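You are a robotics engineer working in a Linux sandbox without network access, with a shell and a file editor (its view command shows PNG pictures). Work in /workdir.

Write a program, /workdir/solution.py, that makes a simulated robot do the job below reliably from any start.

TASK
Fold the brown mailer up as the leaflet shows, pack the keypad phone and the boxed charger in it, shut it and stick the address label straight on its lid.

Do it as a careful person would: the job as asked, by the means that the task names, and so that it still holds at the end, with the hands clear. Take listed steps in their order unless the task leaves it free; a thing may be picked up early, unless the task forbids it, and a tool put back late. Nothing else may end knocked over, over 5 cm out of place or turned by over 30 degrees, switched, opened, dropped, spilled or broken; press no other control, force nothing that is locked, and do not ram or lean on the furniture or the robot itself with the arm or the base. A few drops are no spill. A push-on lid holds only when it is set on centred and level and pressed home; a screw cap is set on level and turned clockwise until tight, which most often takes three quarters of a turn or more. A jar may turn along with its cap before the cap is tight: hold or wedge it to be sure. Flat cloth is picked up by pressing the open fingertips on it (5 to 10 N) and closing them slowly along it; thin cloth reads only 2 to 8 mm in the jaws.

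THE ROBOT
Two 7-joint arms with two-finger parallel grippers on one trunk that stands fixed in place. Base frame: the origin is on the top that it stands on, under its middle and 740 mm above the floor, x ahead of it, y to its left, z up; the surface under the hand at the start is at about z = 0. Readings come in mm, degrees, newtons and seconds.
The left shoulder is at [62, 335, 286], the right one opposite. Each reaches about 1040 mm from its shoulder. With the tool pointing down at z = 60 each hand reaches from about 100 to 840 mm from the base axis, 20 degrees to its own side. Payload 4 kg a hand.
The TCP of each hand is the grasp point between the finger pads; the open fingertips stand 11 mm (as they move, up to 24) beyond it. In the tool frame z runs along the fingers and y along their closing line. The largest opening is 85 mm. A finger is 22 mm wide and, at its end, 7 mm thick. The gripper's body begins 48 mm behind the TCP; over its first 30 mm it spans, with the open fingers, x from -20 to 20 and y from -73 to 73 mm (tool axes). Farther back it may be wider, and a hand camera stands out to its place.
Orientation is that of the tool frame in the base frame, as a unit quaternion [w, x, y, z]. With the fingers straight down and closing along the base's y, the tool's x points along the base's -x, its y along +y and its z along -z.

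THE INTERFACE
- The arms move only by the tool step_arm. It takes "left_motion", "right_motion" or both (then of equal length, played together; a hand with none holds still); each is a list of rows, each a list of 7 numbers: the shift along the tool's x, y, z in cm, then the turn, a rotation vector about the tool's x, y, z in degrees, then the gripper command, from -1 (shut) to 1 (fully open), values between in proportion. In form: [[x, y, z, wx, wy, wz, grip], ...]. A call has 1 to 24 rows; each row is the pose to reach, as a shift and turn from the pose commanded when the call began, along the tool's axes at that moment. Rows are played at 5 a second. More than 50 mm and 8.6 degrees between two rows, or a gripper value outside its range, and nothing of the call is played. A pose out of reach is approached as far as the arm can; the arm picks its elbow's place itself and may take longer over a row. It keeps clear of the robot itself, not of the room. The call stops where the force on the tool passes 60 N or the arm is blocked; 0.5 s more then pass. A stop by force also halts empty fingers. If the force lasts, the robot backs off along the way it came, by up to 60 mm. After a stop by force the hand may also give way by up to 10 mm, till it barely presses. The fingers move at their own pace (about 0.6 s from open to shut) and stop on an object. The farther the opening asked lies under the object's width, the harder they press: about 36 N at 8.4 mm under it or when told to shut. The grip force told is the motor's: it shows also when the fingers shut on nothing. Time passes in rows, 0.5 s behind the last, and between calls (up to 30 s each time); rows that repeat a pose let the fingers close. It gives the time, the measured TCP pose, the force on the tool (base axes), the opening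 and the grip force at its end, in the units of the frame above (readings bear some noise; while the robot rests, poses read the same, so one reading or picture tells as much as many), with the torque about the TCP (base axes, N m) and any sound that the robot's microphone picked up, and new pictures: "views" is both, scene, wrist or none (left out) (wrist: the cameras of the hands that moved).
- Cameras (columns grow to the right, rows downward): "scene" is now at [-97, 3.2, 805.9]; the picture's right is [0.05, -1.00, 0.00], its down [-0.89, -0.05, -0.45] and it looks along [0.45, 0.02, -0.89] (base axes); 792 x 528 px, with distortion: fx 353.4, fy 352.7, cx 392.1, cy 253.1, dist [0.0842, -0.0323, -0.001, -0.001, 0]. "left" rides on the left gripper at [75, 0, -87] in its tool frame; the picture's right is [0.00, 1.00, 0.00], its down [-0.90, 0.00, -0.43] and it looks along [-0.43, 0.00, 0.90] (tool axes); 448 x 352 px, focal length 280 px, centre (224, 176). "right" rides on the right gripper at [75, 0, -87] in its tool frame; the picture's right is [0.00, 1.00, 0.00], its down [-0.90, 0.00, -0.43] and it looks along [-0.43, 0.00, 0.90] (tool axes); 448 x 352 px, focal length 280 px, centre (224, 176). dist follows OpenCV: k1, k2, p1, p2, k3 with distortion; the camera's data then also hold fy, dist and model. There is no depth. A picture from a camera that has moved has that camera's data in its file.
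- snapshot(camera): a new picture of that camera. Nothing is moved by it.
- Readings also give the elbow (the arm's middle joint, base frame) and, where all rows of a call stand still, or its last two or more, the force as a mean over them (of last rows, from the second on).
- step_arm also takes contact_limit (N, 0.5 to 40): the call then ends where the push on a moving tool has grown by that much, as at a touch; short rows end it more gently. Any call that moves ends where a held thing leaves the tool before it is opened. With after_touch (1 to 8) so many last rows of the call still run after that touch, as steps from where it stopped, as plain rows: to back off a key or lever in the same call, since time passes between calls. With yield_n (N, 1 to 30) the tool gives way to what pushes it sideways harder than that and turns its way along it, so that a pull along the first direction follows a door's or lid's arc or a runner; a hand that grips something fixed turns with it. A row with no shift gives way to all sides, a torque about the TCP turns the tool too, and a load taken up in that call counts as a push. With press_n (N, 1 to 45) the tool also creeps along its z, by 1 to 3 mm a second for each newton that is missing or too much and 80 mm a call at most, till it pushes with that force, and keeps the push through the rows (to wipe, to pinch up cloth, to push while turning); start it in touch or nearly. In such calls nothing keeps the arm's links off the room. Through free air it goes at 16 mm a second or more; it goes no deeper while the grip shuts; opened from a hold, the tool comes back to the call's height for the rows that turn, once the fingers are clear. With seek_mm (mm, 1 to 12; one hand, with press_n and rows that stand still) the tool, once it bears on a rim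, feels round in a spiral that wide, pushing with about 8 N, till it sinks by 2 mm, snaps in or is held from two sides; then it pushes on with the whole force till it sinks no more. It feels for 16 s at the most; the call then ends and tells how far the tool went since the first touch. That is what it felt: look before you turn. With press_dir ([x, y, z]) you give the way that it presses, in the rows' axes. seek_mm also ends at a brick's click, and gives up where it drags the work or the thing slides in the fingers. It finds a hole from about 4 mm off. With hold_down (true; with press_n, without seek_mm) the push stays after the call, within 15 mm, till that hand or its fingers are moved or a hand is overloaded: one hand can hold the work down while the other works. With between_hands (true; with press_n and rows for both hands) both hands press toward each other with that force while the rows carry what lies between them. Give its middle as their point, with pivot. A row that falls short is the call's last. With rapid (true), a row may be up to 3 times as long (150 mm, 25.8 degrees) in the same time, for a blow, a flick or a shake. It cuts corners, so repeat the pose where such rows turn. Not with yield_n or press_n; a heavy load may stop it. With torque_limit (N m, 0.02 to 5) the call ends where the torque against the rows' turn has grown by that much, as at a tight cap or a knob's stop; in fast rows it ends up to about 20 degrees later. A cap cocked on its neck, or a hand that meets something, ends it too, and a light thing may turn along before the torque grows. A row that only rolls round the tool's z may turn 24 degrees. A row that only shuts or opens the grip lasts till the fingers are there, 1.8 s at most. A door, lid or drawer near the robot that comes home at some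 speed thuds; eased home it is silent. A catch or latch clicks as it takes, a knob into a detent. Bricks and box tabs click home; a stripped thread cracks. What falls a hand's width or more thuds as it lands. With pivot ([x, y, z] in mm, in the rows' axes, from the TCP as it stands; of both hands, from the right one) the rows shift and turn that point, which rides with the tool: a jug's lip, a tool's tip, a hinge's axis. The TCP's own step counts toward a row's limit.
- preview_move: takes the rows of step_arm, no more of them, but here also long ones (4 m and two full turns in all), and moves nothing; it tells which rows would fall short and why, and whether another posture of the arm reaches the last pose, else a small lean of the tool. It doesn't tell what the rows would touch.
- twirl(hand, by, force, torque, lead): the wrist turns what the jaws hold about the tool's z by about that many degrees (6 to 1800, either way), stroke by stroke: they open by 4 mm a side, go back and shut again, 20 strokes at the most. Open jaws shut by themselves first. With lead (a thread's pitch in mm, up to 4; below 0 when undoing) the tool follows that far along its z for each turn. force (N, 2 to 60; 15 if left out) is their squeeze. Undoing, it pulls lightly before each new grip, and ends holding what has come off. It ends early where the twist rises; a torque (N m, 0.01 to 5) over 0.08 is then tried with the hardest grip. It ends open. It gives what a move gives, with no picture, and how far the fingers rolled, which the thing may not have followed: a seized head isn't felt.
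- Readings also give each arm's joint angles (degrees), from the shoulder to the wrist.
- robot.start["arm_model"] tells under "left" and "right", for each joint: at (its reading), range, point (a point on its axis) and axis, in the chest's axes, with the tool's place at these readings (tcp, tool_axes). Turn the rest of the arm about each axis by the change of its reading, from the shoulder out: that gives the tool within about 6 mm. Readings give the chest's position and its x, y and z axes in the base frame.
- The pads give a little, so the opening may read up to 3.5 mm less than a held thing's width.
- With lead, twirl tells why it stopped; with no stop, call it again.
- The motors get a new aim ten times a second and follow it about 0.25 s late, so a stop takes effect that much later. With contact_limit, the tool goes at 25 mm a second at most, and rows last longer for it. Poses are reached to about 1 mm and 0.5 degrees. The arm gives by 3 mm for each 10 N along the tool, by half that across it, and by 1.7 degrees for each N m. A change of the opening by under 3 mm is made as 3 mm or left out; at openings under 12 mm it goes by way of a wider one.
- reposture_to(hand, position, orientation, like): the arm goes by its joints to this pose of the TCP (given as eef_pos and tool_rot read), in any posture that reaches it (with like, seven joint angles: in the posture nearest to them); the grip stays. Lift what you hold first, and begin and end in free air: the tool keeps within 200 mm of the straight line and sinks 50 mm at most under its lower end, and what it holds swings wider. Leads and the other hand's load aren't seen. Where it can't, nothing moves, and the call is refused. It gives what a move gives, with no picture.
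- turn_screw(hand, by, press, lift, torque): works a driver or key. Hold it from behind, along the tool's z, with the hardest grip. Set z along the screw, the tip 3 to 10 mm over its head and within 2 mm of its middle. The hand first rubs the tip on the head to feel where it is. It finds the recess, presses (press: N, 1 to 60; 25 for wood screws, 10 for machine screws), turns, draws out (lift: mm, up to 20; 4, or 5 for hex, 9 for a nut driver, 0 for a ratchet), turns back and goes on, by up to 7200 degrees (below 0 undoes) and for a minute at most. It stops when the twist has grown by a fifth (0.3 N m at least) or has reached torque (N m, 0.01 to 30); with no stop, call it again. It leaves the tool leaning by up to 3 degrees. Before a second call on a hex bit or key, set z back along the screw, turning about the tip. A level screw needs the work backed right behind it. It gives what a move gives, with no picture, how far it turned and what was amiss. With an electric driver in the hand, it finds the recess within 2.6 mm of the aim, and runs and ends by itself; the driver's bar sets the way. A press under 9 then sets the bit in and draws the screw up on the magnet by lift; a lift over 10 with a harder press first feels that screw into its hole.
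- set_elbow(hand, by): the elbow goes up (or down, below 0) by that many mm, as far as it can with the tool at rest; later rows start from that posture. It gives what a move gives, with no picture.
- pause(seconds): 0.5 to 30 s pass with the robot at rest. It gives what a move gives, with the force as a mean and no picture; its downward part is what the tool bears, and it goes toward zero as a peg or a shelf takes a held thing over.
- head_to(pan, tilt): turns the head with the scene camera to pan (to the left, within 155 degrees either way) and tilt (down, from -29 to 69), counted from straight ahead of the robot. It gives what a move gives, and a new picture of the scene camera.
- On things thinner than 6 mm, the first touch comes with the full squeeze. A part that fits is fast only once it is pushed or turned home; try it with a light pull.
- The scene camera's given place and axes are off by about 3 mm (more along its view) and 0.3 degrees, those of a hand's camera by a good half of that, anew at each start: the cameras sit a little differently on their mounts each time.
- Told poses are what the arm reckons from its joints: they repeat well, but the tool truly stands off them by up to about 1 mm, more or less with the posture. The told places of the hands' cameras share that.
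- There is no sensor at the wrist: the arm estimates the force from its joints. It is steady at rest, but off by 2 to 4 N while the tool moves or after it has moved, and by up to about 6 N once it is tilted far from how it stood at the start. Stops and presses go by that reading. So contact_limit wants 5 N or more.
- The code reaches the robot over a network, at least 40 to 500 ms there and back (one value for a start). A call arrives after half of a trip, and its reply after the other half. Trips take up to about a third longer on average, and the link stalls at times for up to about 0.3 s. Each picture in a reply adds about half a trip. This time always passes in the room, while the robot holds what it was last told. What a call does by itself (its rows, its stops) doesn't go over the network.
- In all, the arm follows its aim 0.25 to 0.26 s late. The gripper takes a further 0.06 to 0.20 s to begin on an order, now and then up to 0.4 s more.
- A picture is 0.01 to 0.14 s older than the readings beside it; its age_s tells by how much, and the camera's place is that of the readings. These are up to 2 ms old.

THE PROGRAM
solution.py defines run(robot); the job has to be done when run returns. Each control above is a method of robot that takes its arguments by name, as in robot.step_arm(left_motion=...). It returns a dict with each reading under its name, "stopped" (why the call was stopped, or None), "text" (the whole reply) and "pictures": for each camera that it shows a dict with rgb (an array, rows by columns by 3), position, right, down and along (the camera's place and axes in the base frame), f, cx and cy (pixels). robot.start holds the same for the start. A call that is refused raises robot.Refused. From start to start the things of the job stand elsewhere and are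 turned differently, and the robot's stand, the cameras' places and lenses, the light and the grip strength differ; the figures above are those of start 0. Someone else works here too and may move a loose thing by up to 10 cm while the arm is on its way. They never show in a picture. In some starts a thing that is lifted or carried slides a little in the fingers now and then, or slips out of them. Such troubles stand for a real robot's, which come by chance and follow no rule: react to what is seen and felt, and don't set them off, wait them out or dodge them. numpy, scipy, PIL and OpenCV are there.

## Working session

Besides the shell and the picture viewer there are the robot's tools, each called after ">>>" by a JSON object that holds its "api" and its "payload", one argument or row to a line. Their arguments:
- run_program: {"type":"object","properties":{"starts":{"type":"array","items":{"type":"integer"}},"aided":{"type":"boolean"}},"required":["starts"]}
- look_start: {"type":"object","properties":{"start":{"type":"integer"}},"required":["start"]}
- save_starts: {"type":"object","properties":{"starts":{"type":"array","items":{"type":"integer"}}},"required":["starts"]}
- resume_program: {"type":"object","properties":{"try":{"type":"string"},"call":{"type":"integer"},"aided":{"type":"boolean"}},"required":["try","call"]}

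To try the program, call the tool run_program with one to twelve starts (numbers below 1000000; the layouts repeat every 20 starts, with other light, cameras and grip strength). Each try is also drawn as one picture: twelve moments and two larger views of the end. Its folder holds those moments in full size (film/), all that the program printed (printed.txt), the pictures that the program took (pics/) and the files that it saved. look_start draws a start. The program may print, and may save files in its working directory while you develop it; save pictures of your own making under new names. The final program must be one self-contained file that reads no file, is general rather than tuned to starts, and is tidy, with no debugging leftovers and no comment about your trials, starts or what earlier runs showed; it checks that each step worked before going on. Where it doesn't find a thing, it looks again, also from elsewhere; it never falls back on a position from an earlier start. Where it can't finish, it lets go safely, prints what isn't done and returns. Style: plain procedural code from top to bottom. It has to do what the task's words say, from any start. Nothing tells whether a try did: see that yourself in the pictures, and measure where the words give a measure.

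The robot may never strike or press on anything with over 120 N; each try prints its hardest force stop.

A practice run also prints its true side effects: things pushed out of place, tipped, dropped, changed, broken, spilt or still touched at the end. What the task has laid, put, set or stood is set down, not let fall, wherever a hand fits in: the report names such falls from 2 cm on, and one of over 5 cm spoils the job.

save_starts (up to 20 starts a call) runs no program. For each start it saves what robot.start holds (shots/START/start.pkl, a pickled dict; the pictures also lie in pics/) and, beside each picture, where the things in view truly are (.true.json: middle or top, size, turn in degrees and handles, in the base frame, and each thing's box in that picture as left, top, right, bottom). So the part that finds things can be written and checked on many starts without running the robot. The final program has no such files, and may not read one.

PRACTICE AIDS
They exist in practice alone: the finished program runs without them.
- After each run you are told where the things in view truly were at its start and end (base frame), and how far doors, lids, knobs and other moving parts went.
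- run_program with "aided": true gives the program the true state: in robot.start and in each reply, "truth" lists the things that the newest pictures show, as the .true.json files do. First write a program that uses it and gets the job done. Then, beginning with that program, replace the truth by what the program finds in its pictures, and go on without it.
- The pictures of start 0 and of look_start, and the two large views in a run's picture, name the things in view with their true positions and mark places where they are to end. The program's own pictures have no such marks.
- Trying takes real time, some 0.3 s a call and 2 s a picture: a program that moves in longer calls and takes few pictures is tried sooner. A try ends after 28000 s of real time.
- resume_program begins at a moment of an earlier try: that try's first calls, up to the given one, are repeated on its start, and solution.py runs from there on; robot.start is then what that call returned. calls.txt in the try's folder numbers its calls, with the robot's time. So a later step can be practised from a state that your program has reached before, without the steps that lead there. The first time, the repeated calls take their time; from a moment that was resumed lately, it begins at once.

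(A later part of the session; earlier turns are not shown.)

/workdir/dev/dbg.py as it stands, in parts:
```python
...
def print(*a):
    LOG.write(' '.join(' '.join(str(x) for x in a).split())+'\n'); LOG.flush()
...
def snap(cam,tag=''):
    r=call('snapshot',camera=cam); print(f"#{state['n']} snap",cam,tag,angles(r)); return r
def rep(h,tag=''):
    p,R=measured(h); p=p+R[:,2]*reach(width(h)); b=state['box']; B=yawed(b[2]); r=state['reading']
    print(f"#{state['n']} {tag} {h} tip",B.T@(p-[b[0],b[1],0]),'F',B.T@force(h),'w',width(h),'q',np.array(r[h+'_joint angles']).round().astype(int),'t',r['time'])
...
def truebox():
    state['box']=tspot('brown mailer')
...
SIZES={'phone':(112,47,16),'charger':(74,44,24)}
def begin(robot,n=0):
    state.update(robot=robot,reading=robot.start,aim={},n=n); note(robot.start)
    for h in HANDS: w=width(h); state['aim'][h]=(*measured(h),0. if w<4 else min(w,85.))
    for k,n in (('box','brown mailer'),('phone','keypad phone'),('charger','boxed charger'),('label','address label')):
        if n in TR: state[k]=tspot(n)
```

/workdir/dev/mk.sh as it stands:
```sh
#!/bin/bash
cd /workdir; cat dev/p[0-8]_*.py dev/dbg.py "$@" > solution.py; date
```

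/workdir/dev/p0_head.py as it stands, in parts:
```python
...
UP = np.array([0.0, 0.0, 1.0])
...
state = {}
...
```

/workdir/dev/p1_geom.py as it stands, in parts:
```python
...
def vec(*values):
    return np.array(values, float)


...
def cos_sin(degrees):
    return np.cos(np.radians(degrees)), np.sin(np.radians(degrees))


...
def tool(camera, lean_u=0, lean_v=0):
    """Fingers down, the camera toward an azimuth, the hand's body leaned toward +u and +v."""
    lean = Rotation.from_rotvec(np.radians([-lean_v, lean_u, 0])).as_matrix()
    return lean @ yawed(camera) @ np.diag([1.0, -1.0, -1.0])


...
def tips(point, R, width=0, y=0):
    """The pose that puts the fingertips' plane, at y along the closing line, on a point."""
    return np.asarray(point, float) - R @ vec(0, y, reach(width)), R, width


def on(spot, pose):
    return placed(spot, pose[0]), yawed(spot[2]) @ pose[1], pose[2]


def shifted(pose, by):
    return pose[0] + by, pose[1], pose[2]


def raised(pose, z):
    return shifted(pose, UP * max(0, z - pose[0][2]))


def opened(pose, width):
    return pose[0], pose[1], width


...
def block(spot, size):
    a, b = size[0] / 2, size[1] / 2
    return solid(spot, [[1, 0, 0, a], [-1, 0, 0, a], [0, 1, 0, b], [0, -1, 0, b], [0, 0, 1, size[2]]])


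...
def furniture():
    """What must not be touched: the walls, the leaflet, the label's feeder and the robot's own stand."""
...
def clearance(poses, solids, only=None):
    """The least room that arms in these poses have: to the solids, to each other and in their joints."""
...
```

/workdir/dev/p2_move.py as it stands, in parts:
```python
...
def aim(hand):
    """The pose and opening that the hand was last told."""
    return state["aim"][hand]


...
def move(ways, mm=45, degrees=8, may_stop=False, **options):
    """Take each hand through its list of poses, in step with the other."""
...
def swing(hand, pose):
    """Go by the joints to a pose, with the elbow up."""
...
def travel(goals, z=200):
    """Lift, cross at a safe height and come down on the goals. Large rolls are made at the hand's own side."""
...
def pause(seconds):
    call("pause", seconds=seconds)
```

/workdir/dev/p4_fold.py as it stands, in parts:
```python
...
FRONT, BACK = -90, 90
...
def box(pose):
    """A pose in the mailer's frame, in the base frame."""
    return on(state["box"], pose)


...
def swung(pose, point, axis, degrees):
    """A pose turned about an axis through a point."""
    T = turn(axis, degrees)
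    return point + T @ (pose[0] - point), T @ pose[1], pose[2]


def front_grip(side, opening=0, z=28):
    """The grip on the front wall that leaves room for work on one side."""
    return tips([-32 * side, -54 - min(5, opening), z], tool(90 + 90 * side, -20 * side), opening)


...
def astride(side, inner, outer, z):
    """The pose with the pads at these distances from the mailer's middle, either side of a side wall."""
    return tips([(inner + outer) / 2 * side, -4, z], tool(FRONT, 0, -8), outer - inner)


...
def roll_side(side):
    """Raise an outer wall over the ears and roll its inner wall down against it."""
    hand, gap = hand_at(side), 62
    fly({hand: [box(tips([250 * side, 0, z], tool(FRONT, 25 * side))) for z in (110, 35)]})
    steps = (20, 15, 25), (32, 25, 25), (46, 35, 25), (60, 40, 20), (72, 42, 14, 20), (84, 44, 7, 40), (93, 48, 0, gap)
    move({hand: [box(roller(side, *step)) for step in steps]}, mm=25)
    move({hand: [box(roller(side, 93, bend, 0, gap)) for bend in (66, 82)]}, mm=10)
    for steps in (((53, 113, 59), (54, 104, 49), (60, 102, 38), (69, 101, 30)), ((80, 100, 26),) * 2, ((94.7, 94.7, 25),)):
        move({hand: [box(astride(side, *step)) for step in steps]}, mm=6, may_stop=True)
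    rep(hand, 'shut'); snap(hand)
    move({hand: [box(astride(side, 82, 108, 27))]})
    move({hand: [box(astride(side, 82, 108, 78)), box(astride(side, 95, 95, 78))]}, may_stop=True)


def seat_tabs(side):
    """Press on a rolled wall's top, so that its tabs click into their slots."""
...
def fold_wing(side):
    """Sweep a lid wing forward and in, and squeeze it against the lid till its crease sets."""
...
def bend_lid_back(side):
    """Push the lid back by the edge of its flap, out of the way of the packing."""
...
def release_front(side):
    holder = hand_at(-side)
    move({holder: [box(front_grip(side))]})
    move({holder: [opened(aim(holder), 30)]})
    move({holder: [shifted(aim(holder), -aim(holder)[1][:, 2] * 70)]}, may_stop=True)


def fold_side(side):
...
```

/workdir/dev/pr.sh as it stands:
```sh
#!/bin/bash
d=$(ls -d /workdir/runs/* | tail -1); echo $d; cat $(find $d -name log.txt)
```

```bash
cd /workdir && cat > dev/p5_pack.py <<'E'


# ------------------------------------------------------- packing and shutting

def grip_on(name, flip, opening):
    """A grip in a thing's own frame: the phone across its width near one end, the charger across its length."""
    pose = tips([-30, 0, 8], tool(0), opening) if name == "phone" else tips([0, 0, 10], tool(90), opening)
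    return on((0, 0, flip), pose)


def pick(name):
    span = {"phone": 47, "charger": 74}[name]
    others = furniture() + [block(state[n], SIZES[n]) for n in SIZES if n != name and n in state]
    flip = max((0, 180), key=lambda f: min(20, clearance({"left": on(state[name], grip_on(name, f, span))}, others))
               + 10 * on(state[name], grip_on(name, f, span))[1][:2, 0].sum())
    wide = on(state[name], grip_on(name, flip, min(85, span + 30)))
    travel({"left": raised(wide, 70)}, z=230)
    move({"left": [wide]}, mm=25)
    move({"left": [opened(on(state[name], grip_on(name, flip, span)), span - 7)]})
    rep("left", 'gripped')
    move({"left": [raised(aim("left"), 130)]}, mm=30)
    del state[name]


def pack_phone():
    pick("phone")
    down = swung(shifted(grip_on("phone", 0, 47), vec(0, 1, 3.5)), vec(56, 0, 3), [0, 1, 0], 8)
    over = raised(opened(down, aim("left")[2]), 130)
    swing("left", (aim("left")[0], box(over)[1], 0))
    move({"left": [box(shifted(over, vec(170, -35, 0))), box(shifted(over, vec(0, -15, 0))), box(shifted(over, vec(0, 0, -50)))]})
    snap('left', 'over')
    move({"left": [box(opened(down, over[2]))]}, mm=8, contact_limit=8, may_stop=True)
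    rep("left", 'down'); snap('left')
    move({"left": [opened(aim("left"), 52)]})
    rep("left", 'open')
    move({"left": [raised(aim("left"), 130)]}, mm=15)
    snap('left', 'up'); print(TR['keypad phone'])
    swing("left", box(tips([0, -37, 110], tool(FRONT))))
    move({"left": [box(tips([0, -37, z], tool(FRONT, 0, 11))) for z in (75, 9)]}, mm=15)
    rep("left", 'behind')
    move({"left": [box(tips([0, -3.5, 9], tool(FRONT)))]}, mm=6)
    rep("left", 'pushed')
    move({"left": [box(tips([0, -15, z], tool(FRONT))) for z in (12, 110)]}, mm=25)
    snap('left', 'up'); print(TR['keypad phone']); truebox()
    move({"left": [box(tips([170, -35, 110], tool(FRONT)))]})


def pack_charger():
    pick("charger")
    down = shifted(grip_on("charger", 180, 74), vec(0, -20.5, 3.5))
    over = raised(opened(down, aim("left")[2]), 130)
    swing("left", (aim("left")[0], box(over)[1], 0))
    move({"left": [box(shifted(over, vec(170, -15, 0))), box(over)]})
    snap('left', 'over')
    move({"left": [box(raised(opened(down, over[2]), 60))]}, mm=20)
    move({"left": [box(opened(down, over[2]))]}, mm=8, contact_limit=8, may_stop=True)
    rep("left", 'down'); snap('left')
    move({"left": [opened(aim("left"), 82)]})
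    move({"left": [raised(aim("left"), 130)]}, mm=20)
    snap('left', 'up'); print(TR['boxed charger'], TR['keypad phone']); truebox()


def closer(lid, flap, lean, behind=35, opening=None):
    """The pose with one fingertip on the lid, so far behind its front edge, and the other on the tuck flap.

    lid is the lid's angle from upright and flap the tuck flap's angle against it."""
    (c, s), (cf, sf), R = cos_sin(lid), cos_sin(lid + flap), tool(180, 0, -lean)
    corner = vec(-15, 54, 64.6) + vec(0, -s, c) * 104.4
    on_lid = corner - vec(0, -s, c) * behind + vec(0, c, s) * 1.5
    forward = R[:, 1] * -np.sign(R[1, 1])
    if opening is None:
        opening = ((corner - on_lid) @ vec(0, cf, sf) + 1.5) / (forward @ vec(0, cf, sf))
    return tips(on_lid + forward * opening / 2, R, opening)


def shut():
    R = tool(FRONT, 35)
    rim = tips([99.7, -5, 66], R)
    start = shifted(closer(-28, 82, -22, 22, 85), vec(0, 12, 0))
    travel({"left": box(shifted(rim, vec(12, 0, 20))), "right": box(shifted(start, vec(0, 20, 70)))}, z=250)
    move({"left": [box(rim), box(shifted(rim, vec(-2.5, 0, -8)))]}, mm=6)
    rep("left", 'holding'); snap("right")
    way = [start] + [closer(lid, 82, lean, behind, 85) for lid, lean, behind in ((-15, -16, 24), (0, -10, 28), (15, -3, 30), (30, 5, 32), (42, 12, 35))]
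    move({"right": [box(pose) for pose in way]}, mm=15)
    rep("right", 'lid42'); snap("right"); snap("left")
    move({"right": [box(closer(43, flap, 12)) for flap in (85, 100, 114)]}, mm=10)
    rep("right", 'flap'); snap("right"); snap("left")
    move({"right": [box(closer(lid, 114, lean)) for lid, lean in ((50, 17), (58, 23), (66, 28))]}, mm=5)
    rep("right", 'entered'); snap("right"); snap("left")
    move({"right": [box(closer(lid, 90, lean, behind, opening)) for lid, lean, behind, opening in ((66, 20, 35, 60), (68, 5, 33, 62), (76, -5, 30, 50))]}, mm=6)
    rep("right", 'tucked'); snap("right"); snap("left")
    move({"right": [box(closer(lid, 90, -10, 30, 50)) for lid in (84, 92)]}, mm=5)
    rep("right", 'shut'); snap("right"); snap("left")
    move({"right": [shifted(aim("right"), -UP * 6)]}, mm=3)
    rep("right", 'pressed'); snap("right"); snap("left")
    pause(3)
    move({"right": [raised(aim("right"), 190)]}, mm=20)
    snap("right", 'free')
    move({"left": [box(shifted(rim, vec(30, 0, 40)))]}, mm=20)
    pause(3); snap("right", 'free'); snap("left"); snap('scene')
E
cat > dev/e13.py <<'E'
def run(robot):
    begin(robot,181); state.update(mat=(440,124,0),box=(416,28,91),label=(203,-204,-124),phone=(247,473,1),charger=(424,512,-100))
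    release_front(-1)
    fold_side(1); snap('left'); snap('scene'); truebox(); print('CALL',state['n'])
    travel({'right':(vec(380,-260,230),box(tips([0,0,0],tool(180)))[1],0)},z=120)
    pack_phone(); print('CALL',state['n'])
    pack_charger(); print('CALL',state['n'])
E
dev/mk.sh dev/e13.py
```

```text
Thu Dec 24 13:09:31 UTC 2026
```

>>> {"api": "resume_program", "payload": {
  "try": "030_start19",
  "call": 181,
  "aided": true
}}

```text
start 19: the program ran to its end; ended at 488 s after 109 calls; force stops 0; side effects: none; picture: runs/031_start19/film.png
truly, at the start (base frame, mm): brown mailer middle [315.0, 219.0, 2.0], turned 65.0 degrees; keypad phone middle [247.0, 473.0, 8.0], turned 1.0 degrees; brown mailer inside top [311.0, 220.0, 3.0], turned 65.0 degrees; boxed charger middle [424.0, 512.0, 12.0], turned -100.0 degrees; address label middle [203.0, -204.0, 75.0], turned -124.0 degrees; brown mailer front wall middle [392.0, 182.0, 2.0], turned to 0.0 degrees (shut 90.0, open 0.0); brown mailer left front ear middle [340.0, 75.0, 2.0], turned to -0.0 degrees (shut 90.0, open 0.0); brown mailer left outer wall middle [259.0, 101.0, 2.0], turned to -0.0 degrees (shut 90.0, open 0.0); leaflet middle [632.0, 484.0, 133.0], turned -91.0 degrees; brown mailer right front ear middle [442.0, 290.0, 2.0], turned to -0.0 degrees (shut 90.0, open 0.0); brown mailer right inner wall middle [400.0, 398.0, 2.0], turned to 0.0 degrees (shut 90.0, open 0.0); brown mailer left wall top middle [244.0, 70.0, 2.0], turned to 0.0 degrees (shut 90.0, open 0.0); brown mailer right wall top middle [385.0, 368.0, 2.0], turned to 0.0 degrees (shut 90.0, open 0.0); brown mailer left inner wall middle [229.0, 39.0, 2.0], turned to 0.0 degrees (shut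 90.0, open 0.0); brown mailer right outer wall middle [371.0, 336.0, 2.0], turned to -0.0 degrees (shut 90.0, open 0.0); brown mailer right back ear middle [290.0, 362.0, 2.0], turned to 0.0 degrees (shut 90.0, open 0.0)
truly, at the end (base frame, mm): brown mailer middle [420.0, 37.0, 2.0], turned 90.0 degrees; keypad phone middle [391.0, 34.0, 11.0], turned -90.0 degrees; brown mailer inside top [416.0, 37.0, 3.0], turned 90.0 degrees; boxed charger middle [441.0, 37.0, 15.0], turned -90.0 degrees; address label middle [203.0, -204.0, 75.0], turned -124.0 degrees; brown mailer front wall middle [474.0, 37.0, 33.0], turned to 90.2 degrees (shut 90.0, open 0.0); brown mailer lid middle [339.0, 37.0, 111.0], turned to -23.4 degrees (shut 90.0, open 0.0); brown mailer left wall top middle [421.0, -58.0, 65.0], turned to 81.8 degrees (shut 90.0, open 0.0); brown mailer tuck flap middle [333.0, 37.0, 179.0], turned to 67.0 degrees (shut 90.0, open 0.0); brown mailer left lid wing middle [360.0, -48.0, 122.0], turned to 94.5 degrees (shut 90.0, open 0.0); brown mailer back wall middle [364.0, 37.0, 33.0], turned to 86.6 degrees (shut 90.0, open 0.0); brown mailer right inner wall middle [419.0, 153.0, 73.0], turned to 42.5 degrees (shut 90.0, open 0.0); brown mailer left inner wall middle [421.0, -54.0, 35.0], turned to 97.5 degrees (shut 90.0, open 0.0); brown mailer right front ear middle [450.0, 132.0, 32.0], turned to 89.5 degrees (shut 90.0, open 0.0); brown mailer right lid wing middle [351.0, 142.0, 118.0], turned to 39.5 degrees (shut 90.0, open 0.0); brown mailer left outer wall middle [421.0, -61.0, 33.0], turned to 89.6 degrees (shut 90.0, open 0.0)
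truly, parts that move: brown mailer front wall turns from 90 (shut) to 0 (open) degrees: 0 at the start, 0 to 91.2 on the way, 90.2 at the end; brown mailer left front ear turns from 90 (shut) to 0 (open) degrees: -0 at the start, -0 to 89.8 on the way, 89.5 at the end; brown mailer left outer wall turns from 90 (shut) to 0 (open) degrees: -0 at the start, -0 to 90.3 on the way, 89.6 at the end; brown mailer right front ear turns from 90 (shut) to 0 (open) degrees: -0 at the start, -0.8 to 160.7 on the way, 89.5 at the end; brown mailer right inner wall turns from 90 (shut) to 0 (open) degrees: 0 at the start, 0 to 81.4 on the way, 42.5 at the end; brown mailer left wall top turns from 90 (shut) to 0 (open) degrees: 0 at the start, 0 to 82.5 on the way, 81.8 at the end; brown mailer right wall top turns from 90 (shut) to 0 (open) degrees: 0 at the start, -0.2 to 98.5 on the way, 64.3 at the end; brown mailer left inner wall turns from 90 (shut) to 0 (open) degrees: 0 at the start, 0 to 102.2 on the way, 97.5 at the end
```

```bash
cd /workdir && dev/pr.sh | cut -c1-260
```

```text
/workdir/runs/031_start19
#186 swing left t 298.8
#188 swing right t 303.5
#191 pinch right tip [-32.2 -54.2 27.4] F [ 0.9 -1.3 -0.6] w 2.8 q [ 24 43 -5 102 -30 30 -90] t 307.4
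#192 hold right tip [-30.1 -55.9 27.3] F [-1.8 1.4 12.9] w 2.8 q [ 23 43 -6 102 -30 30 -90] t 308.4
#193 snap left FW=90 LFE=90 LIW=97 LOW=90 LWT=82 | [418.0, 32.0, 2.0] 91.0 t0
#195 ear left tip [ 67.6 -29. 13.3] F [-1.1 0.4 -0.6] w 0.0 q [ 16 39 -10 112 -11 25 -14] t 313.2
#196 snap left BW=88 FW=90 LFE=90 LIW=97 LLW=95 LOW=90 LWT=82 RFE=161 | [418.0, 32.0, 2.0] 91.0 t0
#199 snap left free FW=90 LFE=90 LIW=97 LOW=90 LWT=82 RFE=93 | [419.0, 32.0, 2.0] 91.0 t0
#201 ear left tip [66.9 34.5 21.9] F [ 0.9 -3.8 -2.1] w 0.0 q [-34 63 -45 122 -26 19 28] t 324.7
#202 snap left BW=89 FW=90 LFE=90 LIW=97 LOW=90 LWT=82 RBE=163 RFE=93 | [418.0, 30.0, 2.0] 92.0 t0
#205 snap left free FW=90 LBE=90 LFE=90 LIW=97 LOW=90 LWT=82 RBE=94 RFE=93 | [419.0, 31.0, 2.0] 91.0 t0
CALL 205
#207 lifted right tip [-33.5 -61.9 50.7] F [ 0. 0.6 -1.9] w 2.8 q [ 19 49 -4 84 -30 57 -95] t 334.9
#208 snap left BW=89 FW=90 LFE=90 LIW=97 LLW=95 LOW=90 LWT=82 RFE=93 | [421.0, 33.0, 45.0] 91.0 t17
#210 down right tip [-31.9 -54.4 25.2] F [ 0.7 -0.4 7.1] w 2.8 q [ 25 43 -4 102 -31 30 -90] t 338.3
#211 snap left BW=89 FW=90 LFE=90 LIW=97 LLW=95 LOW=90 LWT=82 RIW=5 ROW=9 RWT=6 | [419.0, 35.0, 2.0] 91.0 t0
#212 rise58 left tip [130.2 -4.5 104.9] F [ 2.2 0.1 -0.9] w 0.0 q [-15 33 -29 110 -11 44 -4] t 340.8
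#213 snap left FW=90 LBE=90 LFE=90 LIW=97 LOW=90 LWT=82 RFE=92 RIW=6 ROW=75 RWT=6 | [419.0, 35.0, 2.0] 91.0 t0
#216 snap left free BW=89 FW=90 LFE=90 LIW=97 LLW=95 LOW=90 LWT=82 RFE=92 | [419.0, 36.0, 2.0] 91.0 t0
CALL 216
#222 shut left tip [90.8 -4.7 29.9] F [-4.8 0.2 10.9] w 17.8 q [ 19 40 -9 104 1 43 -28] t 355.2
#223 snap left FW=90 LFE=90 LIW=97 LOW=90 LWT=82 RBE=89 RFE=89 RIW=81 ROW=89 RWT=85 | [420.0, 36.0, 2.0] 91.0 t0
#227 seated left tip [93.9 -4.4 66.4] F [ 1.8 5.2 33.3] w 0.0 q [ 20 36 -8 102 1 49 -29] t 360.8
#229 snap left FW=90 LFE=90 LIW=97 LOW=90 LWT=82 RBE=90 RFE=90 RIW=44 ROW=50 RWT=56 | [420.0, 35.0, 2.0] 91.0 t0
CALL 229
#231 swing left t 368.2
#233 swing left t 372.5
#235 swept left tip [ 60.3 63.9 112.2] F [ 8.7 -2.3 -2.9] w 48.3 q [-16 39 -11 140 -88 48 7] t 377.4
#236 snap left FW=91 LFE=90 LIW=97 LOW=90 LWT=82 lid=3 RBE=90 RIW=49 RLW=93 RWT=63 TF=78 | [418.0, 27.0, 4.0] 94.0 t1
#237 squeezed left tip [ 58.9 61.8 112.9] F [ 7. -1.4 -1.2] w 33.6 q [-16 39 -11 140 -87 48 5] t 378.5
#238 snap left FW=91 LFE=90 LIW=97 LOW=90 LWT=82 lid=-2 RBE=90 RIW=49 RLW=92 RWT=63 TF=78 | [419.0, 28.0, 4.0] 94.0 t1
#241 snap left free BW=88 FW=91 LFE=90 LIW=97 LLW=94 LOW=90 LWT=82 lid=3 RIW=50 RLW=52 RWT=64 | [421.0, 34.0, 2.0] 91.0 t1
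#243 lid back left tip [ 40.4 105.5 165.8] F [-3. -2.3 0.7] w 0.0 q [ 53 10 22 123 -25 42 -105] t 390.5
#244 snap left BW=83 FW=90 LBE=90 LFE=90 LIW=98 LOW=90 LWT=82 lid=-46 RFE=90 RLW=50 TF=95 | [417.0, 35.0, 2.0] 92.0 t0
#247 snap left free BW=86 FW=90 LBE=90 LFE=90 LIW=98 LLW=94 LOW=90 LWT=82 RFE=90 RLW=40 TF=83 | [419.0, 35.0, 2.0] 91.0 t0
#251 snap left BW=86 FW=90 LBE=90 LFE=90 LIW=98 LLW=94 LOW=90 LWT=82 lid=-22 RLW=39 TF=82 | [422.0, 37.0, 2.0] 91.0 t0
#252 snap scene BW=86 FW=90 LBE=90 LFE=90 LIW=98 LLW=94 LOW=90 LWT=82 lid=-22 RLW=39 TF=82 | [422.0, 37.0, 2.0] 91.0 t0
CALL 252
#256 swing left t 417.4
#258 swing left t 438.3
#261 gripped left tip [438.7 136.9 7.5] F [-0.9 -1.2 -0.4] w 46.9 q [ -34 30 -1 141 4 9 -152] t 441.3
#263 swing left t 448.7
#265 snap left over BW=86 FW=90 LFE=90 LIW=98 LLW=94 LOW=90 LWT=82 lid=-22 RIW=43 RLW=39 TF=82 | [422.0, 37.0, 2.0] 91.0 t0
#266 down left tip [-27.9 1.1 22.9] F [-0.4 0.3 -1.1] w 46.9 q [ 33 40 -6 104 -5 31 -124] t 454.1
#267 snap left BW=86 FW=90 LFE=90 LIW=98 LLW=94 LOW=90 LWT=82 lid=-22 RIW=43 ROW=46 TF=82 | [422.0, 37.0, 2.0] 91.0 t0
#268 open left tip [-27.7 1. 24.2] F [-0.5 0.1 -0.4] w 52.1 q [ 33 40 -6 104 -5 31 -124] t 455.2
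#270 snap left up BW=87 FW=90 LFE=90 LIW=98 LLW=94 LOW=90 LWT=82 lid=-23 RIW=42 RLW=40 TF=67 | [420.0, 37.0, 2.0] 90.0 t0
{'name': 'keypad phone', 'centre': [420.0, 37.0, 11.0], 'size': [112.0, 47.0, 16.0], 'yaw': -90.0, 'tilt': 0, 'foot_top_z': [3.0, 19.0]}
#271 swing left t 462.3
#272 behind left tip [ -0.4 -36.9 8.2] F [-0.5 -1. 0.8] w 0.0 q [ 45 41 6 106 8 25 -49] t 464.4
#273 pushed left tip [-0.5 -3.2 9.4] F [-0.4 -2.7 -0.2] w 0.0 q [ 37 42 -2 101 3 36 -42] t 466.0
#275 snap left up BW=87 FW=90 LFE=90 LIW=98 LLW=94 LWT=82 lid=-23 RFE=90 RIW=42 RLW=40 TF=67 | [420.0, 37.0, 2.0] 90.0 t0
{'name': 'keypad phone', 'centre': [391.0, 34.0, 11.0], 'size': [112.0, 47.0, 16.0], 'yaw': -90.0, 'tilt': 0, 'foot_top_z': [3.0, 19.0]}
CALL 276
#280 gripped left tip [475.6 -4.7 9.6] F [-0.2 -0. -0.8] w 72.8 q [-24 39 4 114 -4 28 41] t 476.0
#282 swing left t 479.0
#284 snap left over BW=87 FW=90 LFE=90 LIW=98 LLW=94 LWT=82 lid=-23 RFE=90 RIW=42 RLW=40 TF=67 | [420.0, 37.0, 2.0] 90.0 t0
#286 down left tip [ 0.2 -20.5 13.5] F [1. 0.4 0.8] w 72.8 q [ 36 44 -2 99 2 37 -39] t 485.2
#287 snap left BW=87 FW=90 LFE=90 LIW=98 LOW=90 LWT=82 lid=-23 RBE=90 RFE=90 RIW=42 ROW=46 | [420.0, 37.0, 2.0] 90.0 t0
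#290 snap left up BW=87 FW=90 LFE=90 LIW=98 LLW=94 LWT=82 lid=-23 RFE=90 RIW=42 RLW=40 TF=67 | [420.0, 37.0, 2.0] 90.0 t0
{'name': 'boxed charger', 'centre': [441.0, 37.0, 15.0], 'size': [74.0, 44.0, 24.0], 'yaw': -90.0, 'tilt': 0, 'foot_top_z': [3.0, 27.0]} {'name': 'keypad phone', 'centre': [391.0, 34.0, 11.0], 'size': [112.0, 47.0, 16.0], 'yaw': -90.0, 'tilt': 0, 'foot_top_z':
CALL 290
```

```bash
cd /workdir && python3 - <<'E'
s=open('dev/p4_fold.py').read()
s=s.replace("""    for steps in (((53, 113, 59), (54, 104, 49), (60, 102, 38), (69, 101, 30)), ((80, 100, 26),) * 2, ((94.7, 94.7, 25),)):
        move({hand: [box(astride(side, *step)) for step in steps]}, mm=6, may_stop=True)
    rep(hand, 'shut'); snap(hand)
    move({hand: [box(astride(side, 82, 108, 27))]})
""","""    for steps in (((53, 113, 59), (54, 104, 49), (60, 102, 38), (69, 101, 29), (77, 100, 24)), ((82, 101, 28),) * 2, ((94.7, 94.7, 31),)):
        move({hand: [box(astride(side, *step)) for step in steps]}, mm=6, may_stop=True)
        rep(hand, 'shut'); snap(hand)
    move({hand: [box(astride(side, 82, 108, 29))]})
""")
open('dev/p4_fold.py','w').write(s)
E
cat > dev/e13.py <<'E'
def run(robot):
    begin(robot,216); state.update(mat=(440,124,0),box=(419,36,91),label=(203,-204,-124),phone=(247,473,1),charger=(424,512,-100))
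    state['aim']['right']=on((418,32,91),front_grip(1,z=20))
    side=1
    roll_side(side); truebox()
    seat_tabs(side)
    print('CALL', state['n'])
    fold_wing(side)
    bend_lid_back(side)
    release_front(side)
    snap('left'); snap('scene'); truebox(); print('CALL',state['n'])
    travel({'right':(vec(380,-260,230),box(tips([0,0,0],tool(180)))[1],0)},z=120)
    pack_phone(); print('CALL',state['n'])
    pack_charger(); print('CALL',state['n'])
    shut()
E
dev/mk.sh dev/e13.py
```

```text
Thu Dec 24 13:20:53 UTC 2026
```

>>> {"api": "resume_program", "payload": {
  "try": "031_start19",
  "call": 216,
  "aided": true
}}

```text
start 19: the program crashed; ended at 507 s after 93 calls; force stops 0; side effects: post box lid is still touched; post box flap is still touched; post box right side is still touched; post box right roll is still touched; picture: runs/032_start19/film.png
truly, at the start (base frame, mm): brown mailer middle [315.0, 219.0, 2.0], turned 65.0 degrees; keypad phone middle [247.0, 473.0, 8.0], turned 1.0 degrees; brown mailer inside top [311.0, 220.0, 3.0], turned 65.0 degrees; boxed charger middle [424.0, 512.0, 12.0], turned -100.0 degrees; address label middle [203.0, -204.0, 75.0], turned -124.0 degrees; brown mailer front wall middle [392.0, 182.0, 2.0], turned to 0.0 degrees (shut 90.0, open 0.0); brown mailer left front ear middle [340.0, 75.0, 2.0], turned to -0.0 degrees (shut 90.0, open 0.0); brown mailer left outer wall middle [259.0, 101.0, 2.0], turned to -0.0 degrees (shut 90.0, open 0.0); leaflet middle [632.0, 484.0, 133.0], turned -91.0 degrees; brown mailer right front ear middle [442.0, 290.0, 2.0], turned to -0.0 degrees (shut 90.0, open 0.0); brown mailer right inner wall middle [400.0, 398.0, 2.0], turned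 to 0.0 degrees (shut 90.0, open 0.0); brown mailer left wall top middle [244.0, 70.0, 2.0], turned to 0.0 degrees (shut 90.0, open 0.0); brown mailer right wall top middle [385.0, 368.0, 2.0], turned to 0.0 degrees (shut 90.0, open 0.0); brown mailer left inner wall middle [229.0, 39.0, 2.0], turned to 0.0 degrees (shut 90.0, open 0.0); brown mailer right outer wall middle [371.0, 336.0, 2.0], turned to -0.0 degrees (shut 90.0, open 0.0); brown mailer right back ear middle [290.0, 362.0, 2.0], turned to 0.0 degrees (shut 90.0, open 0.0)
truly, at the end (base frame, mm): brown mailer middle [399.0, 37.0, 2.0], turned 82.0 degrees; keypad phone middle [372.0, 40.0, 11.0], turned -97.0 degrees; boxed charger middle [421.0, 34.0, 15.0], turned -98.0 degrees; address label middle [203.0, -204.0, 75.0], turned -124.0 degrees; brown mailer tuck flap middle [468.0, 27.0, 94.0], turned to -39.8 degrees (shut 90.0, open 0.0); brown mailer right wall top middle [413.0, 131.0, 64.0], turned to 91.8 degrees (shut 90.0, open 0.0); brown mailer right lid wing middle [411.0, 121.0, 46.0], turned to 96.8 degrees (shut 90.0, open 0.0); brown mailer right outer wall middle [414.0, 135.0, 33.0], turned to 90.0 degrees (shut 90.0, open 0.0); brown mailer right inner wall middle [412.0, 128.0, 33.0], turned to 87.6 degrees (shut 90.0, open 0.0); brown mailer front wall middle [453.0, 30.0, 33.0], turned to 90.0 degrees (shut 90.0, open 0.0); brown mailer lid middle [396.0, 38.0, 69.0], turned to 85.8 degrees (shut 90.0, open 0.0); brown mailer left wall top middle [385.0, -57.0, 65.0], turned to 81.3 degrees (shut 90.0, open 0.0); brown mailer left lid wing middle [386.0, -47.0, 46.0], turned to 94.5 degrees (shut 90.0, open 0.0); brown mailer left front ear middle [415.0, -61.0, 32.0], turned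 to 89.5 degrees (shut 90.0, open 0.0); brown mailer left inner wall middle [386.0, -53.0, 35.0], turned to 98.0 degrees (shut 90.0, open 0.0); brown mailer left outer wall middle [385.0, -60.0, 33.0], turned to 89.6 degrees (shut 90.0, open 0.0)
truly, parts that move: brown mailer front wall turns from 90 (shut) to 0 (open) degrees: 0 at the start, 0 to 90.6 on the way, 90 at the end; brown mailer left front ear turns from 90 (shut) to 0 (open) degrees: -0 at the start, -0 to 89.5 on the way, 89.5 at the end; brown mailer left outer wall turns from 90 (shut) to 0 (open) degrees: -0 at the start, -0 to 89.6 on the way, 89.6 at the end; brown mailer right front ear turns from 90 (shut) to 0 (open) degrees: -0 at the start, -0.8 to 160.7 on the way, 90 at the end; brown mailer right inner wall turns from 90 (shut) to 0 (open) degrees: 0 at the start, 0 to 109.5 on the way, 87.6 at the end; brown mailer left wall top turns from 90 (shut) to 0 (open) degrees: 0 at the start, 0 to 82.3 on the way, 81.3 at the end; brown mailer right wall top turns from 90 (shut) to 0 (open) degrees: 0 at the start, -0.2 to 98.3 on the way, 91.8 at the end; brown mailer left inner wall turns from 90 (shut) to 0 (open) degrees: 0 at the start, 0 to 98 on the way, 98 at the end
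Traceback (most recent call last):
  File "solution.py", line 868, in run
    shut()
    ~~~~^^
  File "solution.py", line 806, in shut
    move({"right": [box(closer(lid, 90, -10, 30, 50)) for lid in (84, 92)]}, mm=5)
    ~~~~^^^^^^^^^^^^^^^^^^^^^^^^^^^^^^^^^^^^^^^^^^^^^^^^^^^^^^^^^^^^^^^^^^^^^^^^^^
  File "solution.py", line 221, in move
    raise Trouble(reply["stopped"] or "a pose was out of reach")
<run_path>.Trouble: stopped in row 4 (right hand): the held thing left the tool; the commanded pose is now the measured one
```

```bash
cd /workdir && dev/pr.sh | cut -c1-200 | sed -E 's/(L|R)(FE|BE|OW)=(89|90) //g'
```

```text
/workdir/runs/032_start19
#220 shut left tip [87.8 -6.1 27. ] F [-1.4 -1.7 5.9] w 22.8 q [ 19 41 -10 103 4 44 -32] t 352.8
#221 snap left BW=89 FW=90 LLW=95 LWT=82 RBE=91 RFE=92 RIW=62 RWT=98 | [420.0, 35.0, 2.0] 91.0 t0
#222 shut left tip [89.9 -4.8 27.5] F [-3.6 -0.8 0.6] w 21.7 q [ 19 40 -11 103 4 44 -31] t 353.8
#223 snap left BW=88 FW=90 LLW=95 LWT=82 RIW=66 RWT=96 | [419.0, 36.0, 2.0] 91.0 t0
#224 shut left tip [95.3 -4.8 30.5] F [2.5 0.4 0.9] w 9.1 q [ 18 40 -11 104 4 44 -31] t 355.2
#225 snap left BW=87 FW=90 LLW=95 LWT=82 RIW=110 RWT=71 | [418.0, 36.0, 2.0] 91.0 t0
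#229 step_arm ['heard: click, click']
#229 seated left tip [93.3 -5. 66.4] F [ 1.7 6.3 33.6] w 0.0 q [ 18 36 -11 102 3 49 -31] t 360.8
#231 snap left BW=89 FW=90 LWT=82 RIW=86 RWT=93 | [420.0, 35.0, 2.0] 91.0 t0
CALL 231
#233 swing left t 368.2
#235 swing left t 372.6
#237 swept left tip [ 56.8 66. 112.8] F [ 2. -2.1 -1.8] w 44.8 q [-15 39 -11 140 -88 48 7] t 377.3
#238 snap left FW=90 LIW=97 LWT=82 lid=-3 RIW=87 RLW=154 RWT=92 TF=83 | [418.0, 33.0, 2.0] 92.0 t0
#239 squeezed left tip [ 54.8 62.3 113.1] F [ 0.8 -2. -0.6] w 12.9 q [-15 39 -11 140 -87 48 5] t 378.4
#240 snap left FW=90 LIW=97 LWT=82 lid=-5 RIW=87 RLW=166 RWT=92 TF=83 | [418.0, 34.0, 2.0] 92.0 t0
#243 snap left free BW=89 FW=90 LIW=97 LLW=95 LWT=82 RLW=97 RWT=92 | [419.0, 35.0, 2.0] 91.0 t0
#245 lid back left tip [ 40.4 105.3 165.9] F [ 0.3 -2.3 2.8] w 0.0 q [ 52 10 21 123 -24 42 -105] t 391.2
#246 snap left BW=85 FW=90 LIW=98 LWT=82 lid=-50 RIW=87 RLW=97 TF=93 | [417.0, 34.0, 2.0] 92.0 t0
#249 snap left free BW=89 FW=90 LIW=98 LLW=95 LWT=82 RIW=87 RLW=97 TF=83 | [419.0, 34.0, 2.0] 91.0 t0
#253 snap left BW=89 FW=90 LIW=98 LLW=95 LWT=82 lid=-23 RLW=97 TF=83 | [420.0, 38.0, 2.0] 91.0 t0
#254 snap scene BW=89 FW=90 LIW=98 LLW=95 LWT=82 lid=-23 RLW=97 TF=83 | [420.0, 38.0, 2.0] 91.0 t0
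CALL 254
#258 swing left t 417.6
#260 swing left t 438.5
#263 gripped left tip [438.6 135.3 7.2] F [ 0.9 -0.1 -0.7] w 46.9 q [ -36 30 -3 141 9 8 -156] t 442.3
#265 swing left t 449.7
#267 snap left over BW=89 FW=90 LIW=98 LLW=95 LWT=82 lid=-24 RIW=87 RWT=92 TF=82 | [420.0, 38.0, 2.0] 91.0 t0
#268 down left tip [-28.2 0.8 23.1] F [-0.4 -1.6 0.9] w 46.9 q [ 34 40 -5 105 -5 30 -124] t 455.9
#269 snap left BW=89 FW=90 LIW=98 LLW=95 LWT=82 lid=-24 RIW=87 RWT=92 | [420.0, 38.0, 2.0] 91.0 t0
#270 open left tip [-27.9 0.9 24.2] F [-0.4 -1.7 1.4] w 52.5 q [ 34 40 -5 105 -5 30 -124] t 457.0
#272 snap left up BW=89 FW=90 LIW=98 LLW=95 LWT=82 lid=-26 RIW=87 RWT=92 TF=66 | [415.0, 38.0, 2.0] 90.0 t0
{'name': 'keypad phone', 'centre': [416.0, 38.0, 11.0], 'size': [112.0, 47.0, 16.0], 'yaw': -88.0, 'tilt': 0, 'foot_top_z': [3.0, 19.0]}
#273 swing left t 464.2
#274 behind left tip [ 0.5 -37.2 9.2] F [-0.4 -1.1 -0.1] w 0.0 q [ 46 41 7 107 7 24 -48] t 466.4
#275 pushed left tip [ 0.1 -4. 10. ] F [ 1. -1. -0.2] w 0.0 q [ 37 42 -2 102 2 35 -41] t 467.9
#277 snap left up BW=89 FW=90 LIW=98 LLW=95 LWT=82 lid=-26 RIW=87 RLW=97 RWT=92 TF=67 | [417.0, 38.0, 2.0] 90.0 t0
{'name': 'keypad phone', 'centre': [390.0, 36.0, 11.0], 'size': [112.0, 47.0, 16.0], 'yaw': -88.0, 'tilt': 0, 'foot_top_z': [3.0, 19.0]}
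CALL 278
#282 gripped left tip [474. -7.5 9.6] F [-0.7 -1. -1.4] w 73.1 q [-24 39 4 114 -6 27 42] t 478.0
#284 swing left t 480.8
#286 snap left over BW=89 FW=90 LIW=98 LLW=95 LWT=82 lid=-26 RIW=87 RWT=92 TF=67 | [417.0, 38.0, 2.0] 90.0 t0
#288 down left tip [ 0.3 -20.9 12.9] F [-2.1 -1.6 -0.4] w 73.1 q [ 36 44 -2 100 2 37 -39] t 486.8
#289 snap left BW=89 FW=90 LIW=98 LLW=95 LWT=82 lid=-26 RIW=87 RWT=92 | [417.0, 38.0, 2.0] 90.0 t0
#292 snap left up BW=89 FW=90 LIW=98 LLW=95 LWT=82 lid=-26 RIW=87 RWT=92 TF=67 | [417.0, 38.0, 2.0] 90.0 t0
{'name': 'boxed charger', 'centre': [439.0, 38.0, 15.0], 'size': [74.0, 44.0, 24.0], 'yaw': -90.0, 'tilt': 0, 'foot_top_z': [3.0, 27.0]} {'name': 'keypad phone', 'centre': [390.0, 36.0, 11.0], 'size':
CALL 292
#295 holding left tip [98.2 -4.4 63.6] F [ 4.9 1.9 14.1] w 0.0 q [-20 40 -28 122 -42 27 37] t 494.8
#296 snap right BW=89 FW=90 LIW=98 LLW=95 LWT=82 lid=-26 RIW=87 RWT=92 TF=67 | [417.0, 38.0, 2.0] 90.0 t0
#297 lid42 right tip [-15.2 -32.3 109.7] F [-0.3 0.5 2.8] w 85.0 q [ 39 46 3 74 -10 70 -123] t 498.7
#298 snap right BW=91 FW=90 LIW=98 LLW=95 LWT=81 lid=37 RIW=87 RWT=92 TF=67 | [418.0, 38.0, 2.0] 90.0 t0
#299 snap left FW=90 LIW=98 LLW=95 LWT=81 lid=37 RIW=87 RLW=97 RWT=92 TF=67 | [418.0, 38.0, 2.0] 90.0 t0
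#300 flap right tip [-14.4 -7.5 121.9] F [-3.2 8.5 14.1] w 60.5 q [ 39 44 2 74 -11 74 -123] t 500.7
#301 snap right BW=91 FW=90 LIW=98 LLW=95 LWT=81 lid=19 RIW=87 RLW=97 RWT=92 TF=96 | [425.0, 38.0, 2.0] 91.0 t0
#302 snap left BW=91 FW=90 LIW=98 LLW=95 LWT=81 lid=19 RIW=87 RLW=97 RWT=92 TF=96 | [425.0, 38.0, 2.0] 91.0 t0
#303 entered right tip [-14.1 -25.4 102.6] F [-0.2 2.9 23.6] w 62.3 q [ 32 60 -1 52 -16 95 -120] t 503.3
#304 snap right BW=91 FW=90 LIW=98 LLW=95 LWT=81 lid=38 RIW=87 RLW=97 RWT=92 TF=92 | [425.0, 38.0, 2.0] 91.0 t0
#305 snap left BW=91 FW=90 LIW=98 LLW=95 LWT=81 lid=38 RIW=87 RLW=97 RWT=92 TF=92 | [425.0, 38.0, 2.0] 91.0 t0
#306 tucked right tip [-13.9 -47.1 113.4] F [-2.4 -3.7 25.2] w 84.3 q [ 46 39 8 86 -5 53 -127] t 505.3
#307 snap right FW=90 LIW=98 LLW=95 LWT=81 lid=49 RIW=87 RLW=97 RWT=92 TF=37 | [425.0, 38.0, 2.0] 91.0 t0
#308 snap left BW=89 FW=90 LIW=98 LLW=95 LWT=81 lid=49 RIW=87 RLW=97 RWT=92 TF=37 | [425.0, 38.0, 2.0] 91.0 t0
#309 step_arm ['stopped in row 4 (right hand): the held thing left the tool; the commanded pose is now the measured one']
```

```bash
cd /workdir && python3 - <<'E'
s=open('dev/p5_pack.py').read()
s=s.replace("""    move({"left": [box(shifted(over, vec(170, -35, 0))), box(shifted(over, vec(0, -15, 0))), box(shifted(over, vec(0, 0, -50)))]})
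""","""    funnel = [shifted(over, vec(0, v, z)) for v, z in ((-38, -10), (-22, -32), (0, -48))]
    move({"left": [box(pose) for pose in [shifted(over, vec(170, -38, 0))] + funnel]})
""")
s=s.replace("""    move({"left": [raised(aim("left"), 130)]}, mm=15)
    snap('left', 'up'); print(TR['keypad phone'])""","""    move({"left": [box(opened(pose, 52)) for pose in funnel[::-1]]}, mm=20)
    snap('left', 'up'); print(TR['keypad phone'])""")
i=s.index('def shut():')
s=s[:i]+'''def shut():
    R = tool(FRONT, 35)
    rim = tips([99.7, -5, 66], R)
    start = shifted(closer(-28, 82, -22, 22, 85), vec(0, 12, 0))
    travel({"left": box(shifted(rim, vec(12, 0, 20))), "right": box(shifted(start, vec(0, 20, 70)))}, z=250)
    move({"left": [box(rim), box(shifted(rim, vec(-3, 0, -12)))]}, mm=6)
    rep("left", 'holding'); snap("right")
    way = [start] + [closer(lid, 82, lean, behind, 85) for lid, lean, behind in ((-15, -22, 25), (0, -22, 30), (15, -24, 37), (30, -27, 44), (43, -32, 50))]
    move({"right": [box(pose) for pose in way + [closer(43, 82, -32, 50, 65)]]}, mm=15)
    rep("right", 'lid43'); snap("right"); snap("left")
    for flap, lean in ((82, -13), (100, -7), (117, -2)):
        move({"right": [box(closer(43, flap, lean, 50))]}, mm=10, degrees=4, may_stop=True)
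        rep("right", 'flap'); snap("left")
    for lid, lean in ((50, 5), (58, 12), (66, 20)):
        move({"right": [box(closer(lid, 117, lean, 50))]}, mm=5, may_stop=True)
        rep("right", 'enter'); snap("left")
    for lid, lean, behind, opening in ((66, 12, 50, 62), (68, 0, 50, 70), (76, -5, 45, 66), (84, -10, 40, 60), (90, -10, 35, 55)):
        move({"right": [box(closer(lid, 90, lean, behind, opening))]}, mm=6, may_stop=True)
        rep("right", 'tucked'); snap("left")
    move({"right": [shifted(aim("right"), -UP * 8)]}, mm=3, may_stop=True)
    rep("right", 'pressed'); snap("right"); snap("left")
    pause(3)
    move({"right": [raised(aim("right"), 190)]}, mm=20, may_stop=True)
    snap("right", 'free')
    move({"left": [box(shifted(rim, vec(30, 0, 40)))]}, mm=20)
    pause(3); snap("right", 'free'); snap("left"); snap('scene')
'''
open('dev/p5_pack.py','w').write(s)
E
cat > dev/e14.py <<'E'
def run(robot):
    begin(robot,254); state.update(mat=(440,124,0),box=(420,38,91),label=(203,-204,-124),phone=(247,473,1),charger=(424,512,-100))
    travel({'right':(vec(380,-260,230),box(tips([0,0,0],tool(180)))[1],0)},z=120)
    pack_phone(); print('CALL',state['n'])
    pack_charger(); print('CALL',state['n'])
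    shut()
E
dev/mk.sh dev/e14.py
```

```text
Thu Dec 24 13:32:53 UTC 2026
```

>>> {"api": "resume_program", "payload": {
  "try": "032_start19",
  "call": 254,
  "aided": true
}}

```text
start 19: the program ran to its end; ended at 530 s after 78 calls; force stops 0; side effects: none; picture: runs/033_start19/film.png
truly, at the start (base frame, mm): brown mailer middle [315.0, 219.0, 2.0], turned 65.0 degrees; keypad phone middle [247.0, 473.0, 8.0], turned 1.0 degrees; brown mailer inside top [311.0, 220.0, 3.0], turned 65.0 degrees; boxed charger middle [424.0, 512.0, 12.0], turned -100.0 degrees; address label middle [203.0, -204.0, 75.0], turned -124.0 degrees; brown mailer front wall middle [392.0, 182.0, 2.0], turned to 0.0 degrees (shut 90.0, open 0.0); brown mailer left front ear middle [340.0, 75.0, 2.0], turned to -0.0 degrees (shut 90.0, open 0.0); brown mailer left outer wall middle [259.0, 101.0, 2.0], turned to -0.0 degrees (shut 90.0, open 0.0); leaflet middle [632.0, 484.0, 133.0], turned -91.0 degrees; brown mailer right front ear middle [442.0, 290.0, 2.0], turned to -0.0 degrees (shut 90.0, open 0.0); brown mailer right inner wall middle [400.0, 398.0, 2.0], turned to 0.0 degrees (shut 90.0, open 0.0); brown mailer left wall top middle [244.0, 70.0, 2.0], turned to 0.0 degrees (shut 90.0, open 0.0); brown mailer right wall top middle [385.0, 368.0, 2.0], turned to 0.0 degrees (shut 90.0, open 0.0); brown mailer left inner wall middle [229.0, 39.0, 2.0], turned to 0.0 degrees (shut 90.0, open 0.0); brown mailer right outer wall middle [371.0, 336.0, 2.0], turned to -0.0 degrees (shut 90.0, open 0.0); brown mailer right back ear middle [290.0, 362.0, 2.0], turned to 0.0 degrees (shut 90.0, open 0.0)
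truly, at the end (base frame, mm): brown mailer middle [420.0, 37.0, 2.0], turned 92.0 degrees; keypad phone middle [391.0, 36.0, 11.0], turned -88.0 degrees; boxed charger middle [440.0, 39.0, 15.0], turned -88.0 degrees; address label middle [203.0, -204.0, 75.0], turned -124.0 degrees; brown mailer right lid wing middle [420.0, 123.0, 78.0], turned to 94.4 degrees (shut 90.0, open 0.0); brown mailer tuck flap middle [475.0, 39.0, 114.0], turned to 66.8 degrees (shut 90.0, open 0.0); brown mailer right wall top middle [417.0, 132.0, 64.0], turned to 92.1 degrees (shut 90.0, open 0.0); brown mailer right outer wall middle [417.0, 136.0, 33.0], turned to 89.6 degrees (shut 90.0, open 0.0); brown mailer lid middle [409.0, 37.0, 96.0], turned to 51.8 degrees (shut 90.0, open 0.0); brown mailer right inner wall middle [417.0, 129.0, 33.0], turned to 87.3 degrees (shut 90.0, open 0.0); brown mailer left lid wing middle [425.0, -48.0, 78.0], turned to 94.5 degrees (shut 90.0, open 0.0); brown mailer left wall top middle [423.0, -58.0, 65.0], turned to 81.5 degrees (shut 90.0, open 0.0); brown mailer front wall middle [473.0, 39.0, 33.0], turned to 90.9 degrees (shut 90.0, open 0.0); brown mailer left inner wall middle [422.0, -54.0, 35.0], turned to 97.8 degrees (shut 90.0, open 0.0); brown mailer back wall middle [366.0, 36.0, 33.0], turned to 91.0 degrees (shut 90.0, open 0.0); brown mailer left outer wall middle [423.0, -61.0, 33.0], turned to 89.6 degrees (shut 90.0, open 0.0)
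truly, parts that move: brown mailer front wall turns from 90 (shut) to 0 (open) degrees: 0 at the start, 0 to 91.2 on the way, 90.9 at the end; brown mailer left front ear turns from 90 (shut) to 0 (open) degrees: -0 at the start, -0 to 89.5 on the way, 89.5 at the end; brown mailer left outer wall turns from 90 (shut) to 0 (open) degrees: -0 at the start, -0 to 89.6 on the way, 89.6 at the end; brown mailer right front ear turns from 90 (shut) to 0 (open) degrees: -0 at the start, -0 to 92.6 on the way, 90 at the end; brown mailer right inner wall turns from 90 (shut) to 0 (open) degrees: 0 at the start, 0 to 109.5 on the way, 87.3 at the end; brown mailer left wall top turns from 90 (shut) to 0 (open) degrees: 0 at the start, 0 to 82.2 on the way, 81.5 at the end; brown mailer right wall top turns from 90 (shut) to 0 (open) degrees: 0 at the start, 0 to 98.3 on the way, 92.1 at the end; brown mailer left inner wall turns from 90 (shut) to 0 (open) degrees: 0 at the start, 0 to 97.8 on the way, 97.8 at the end
```

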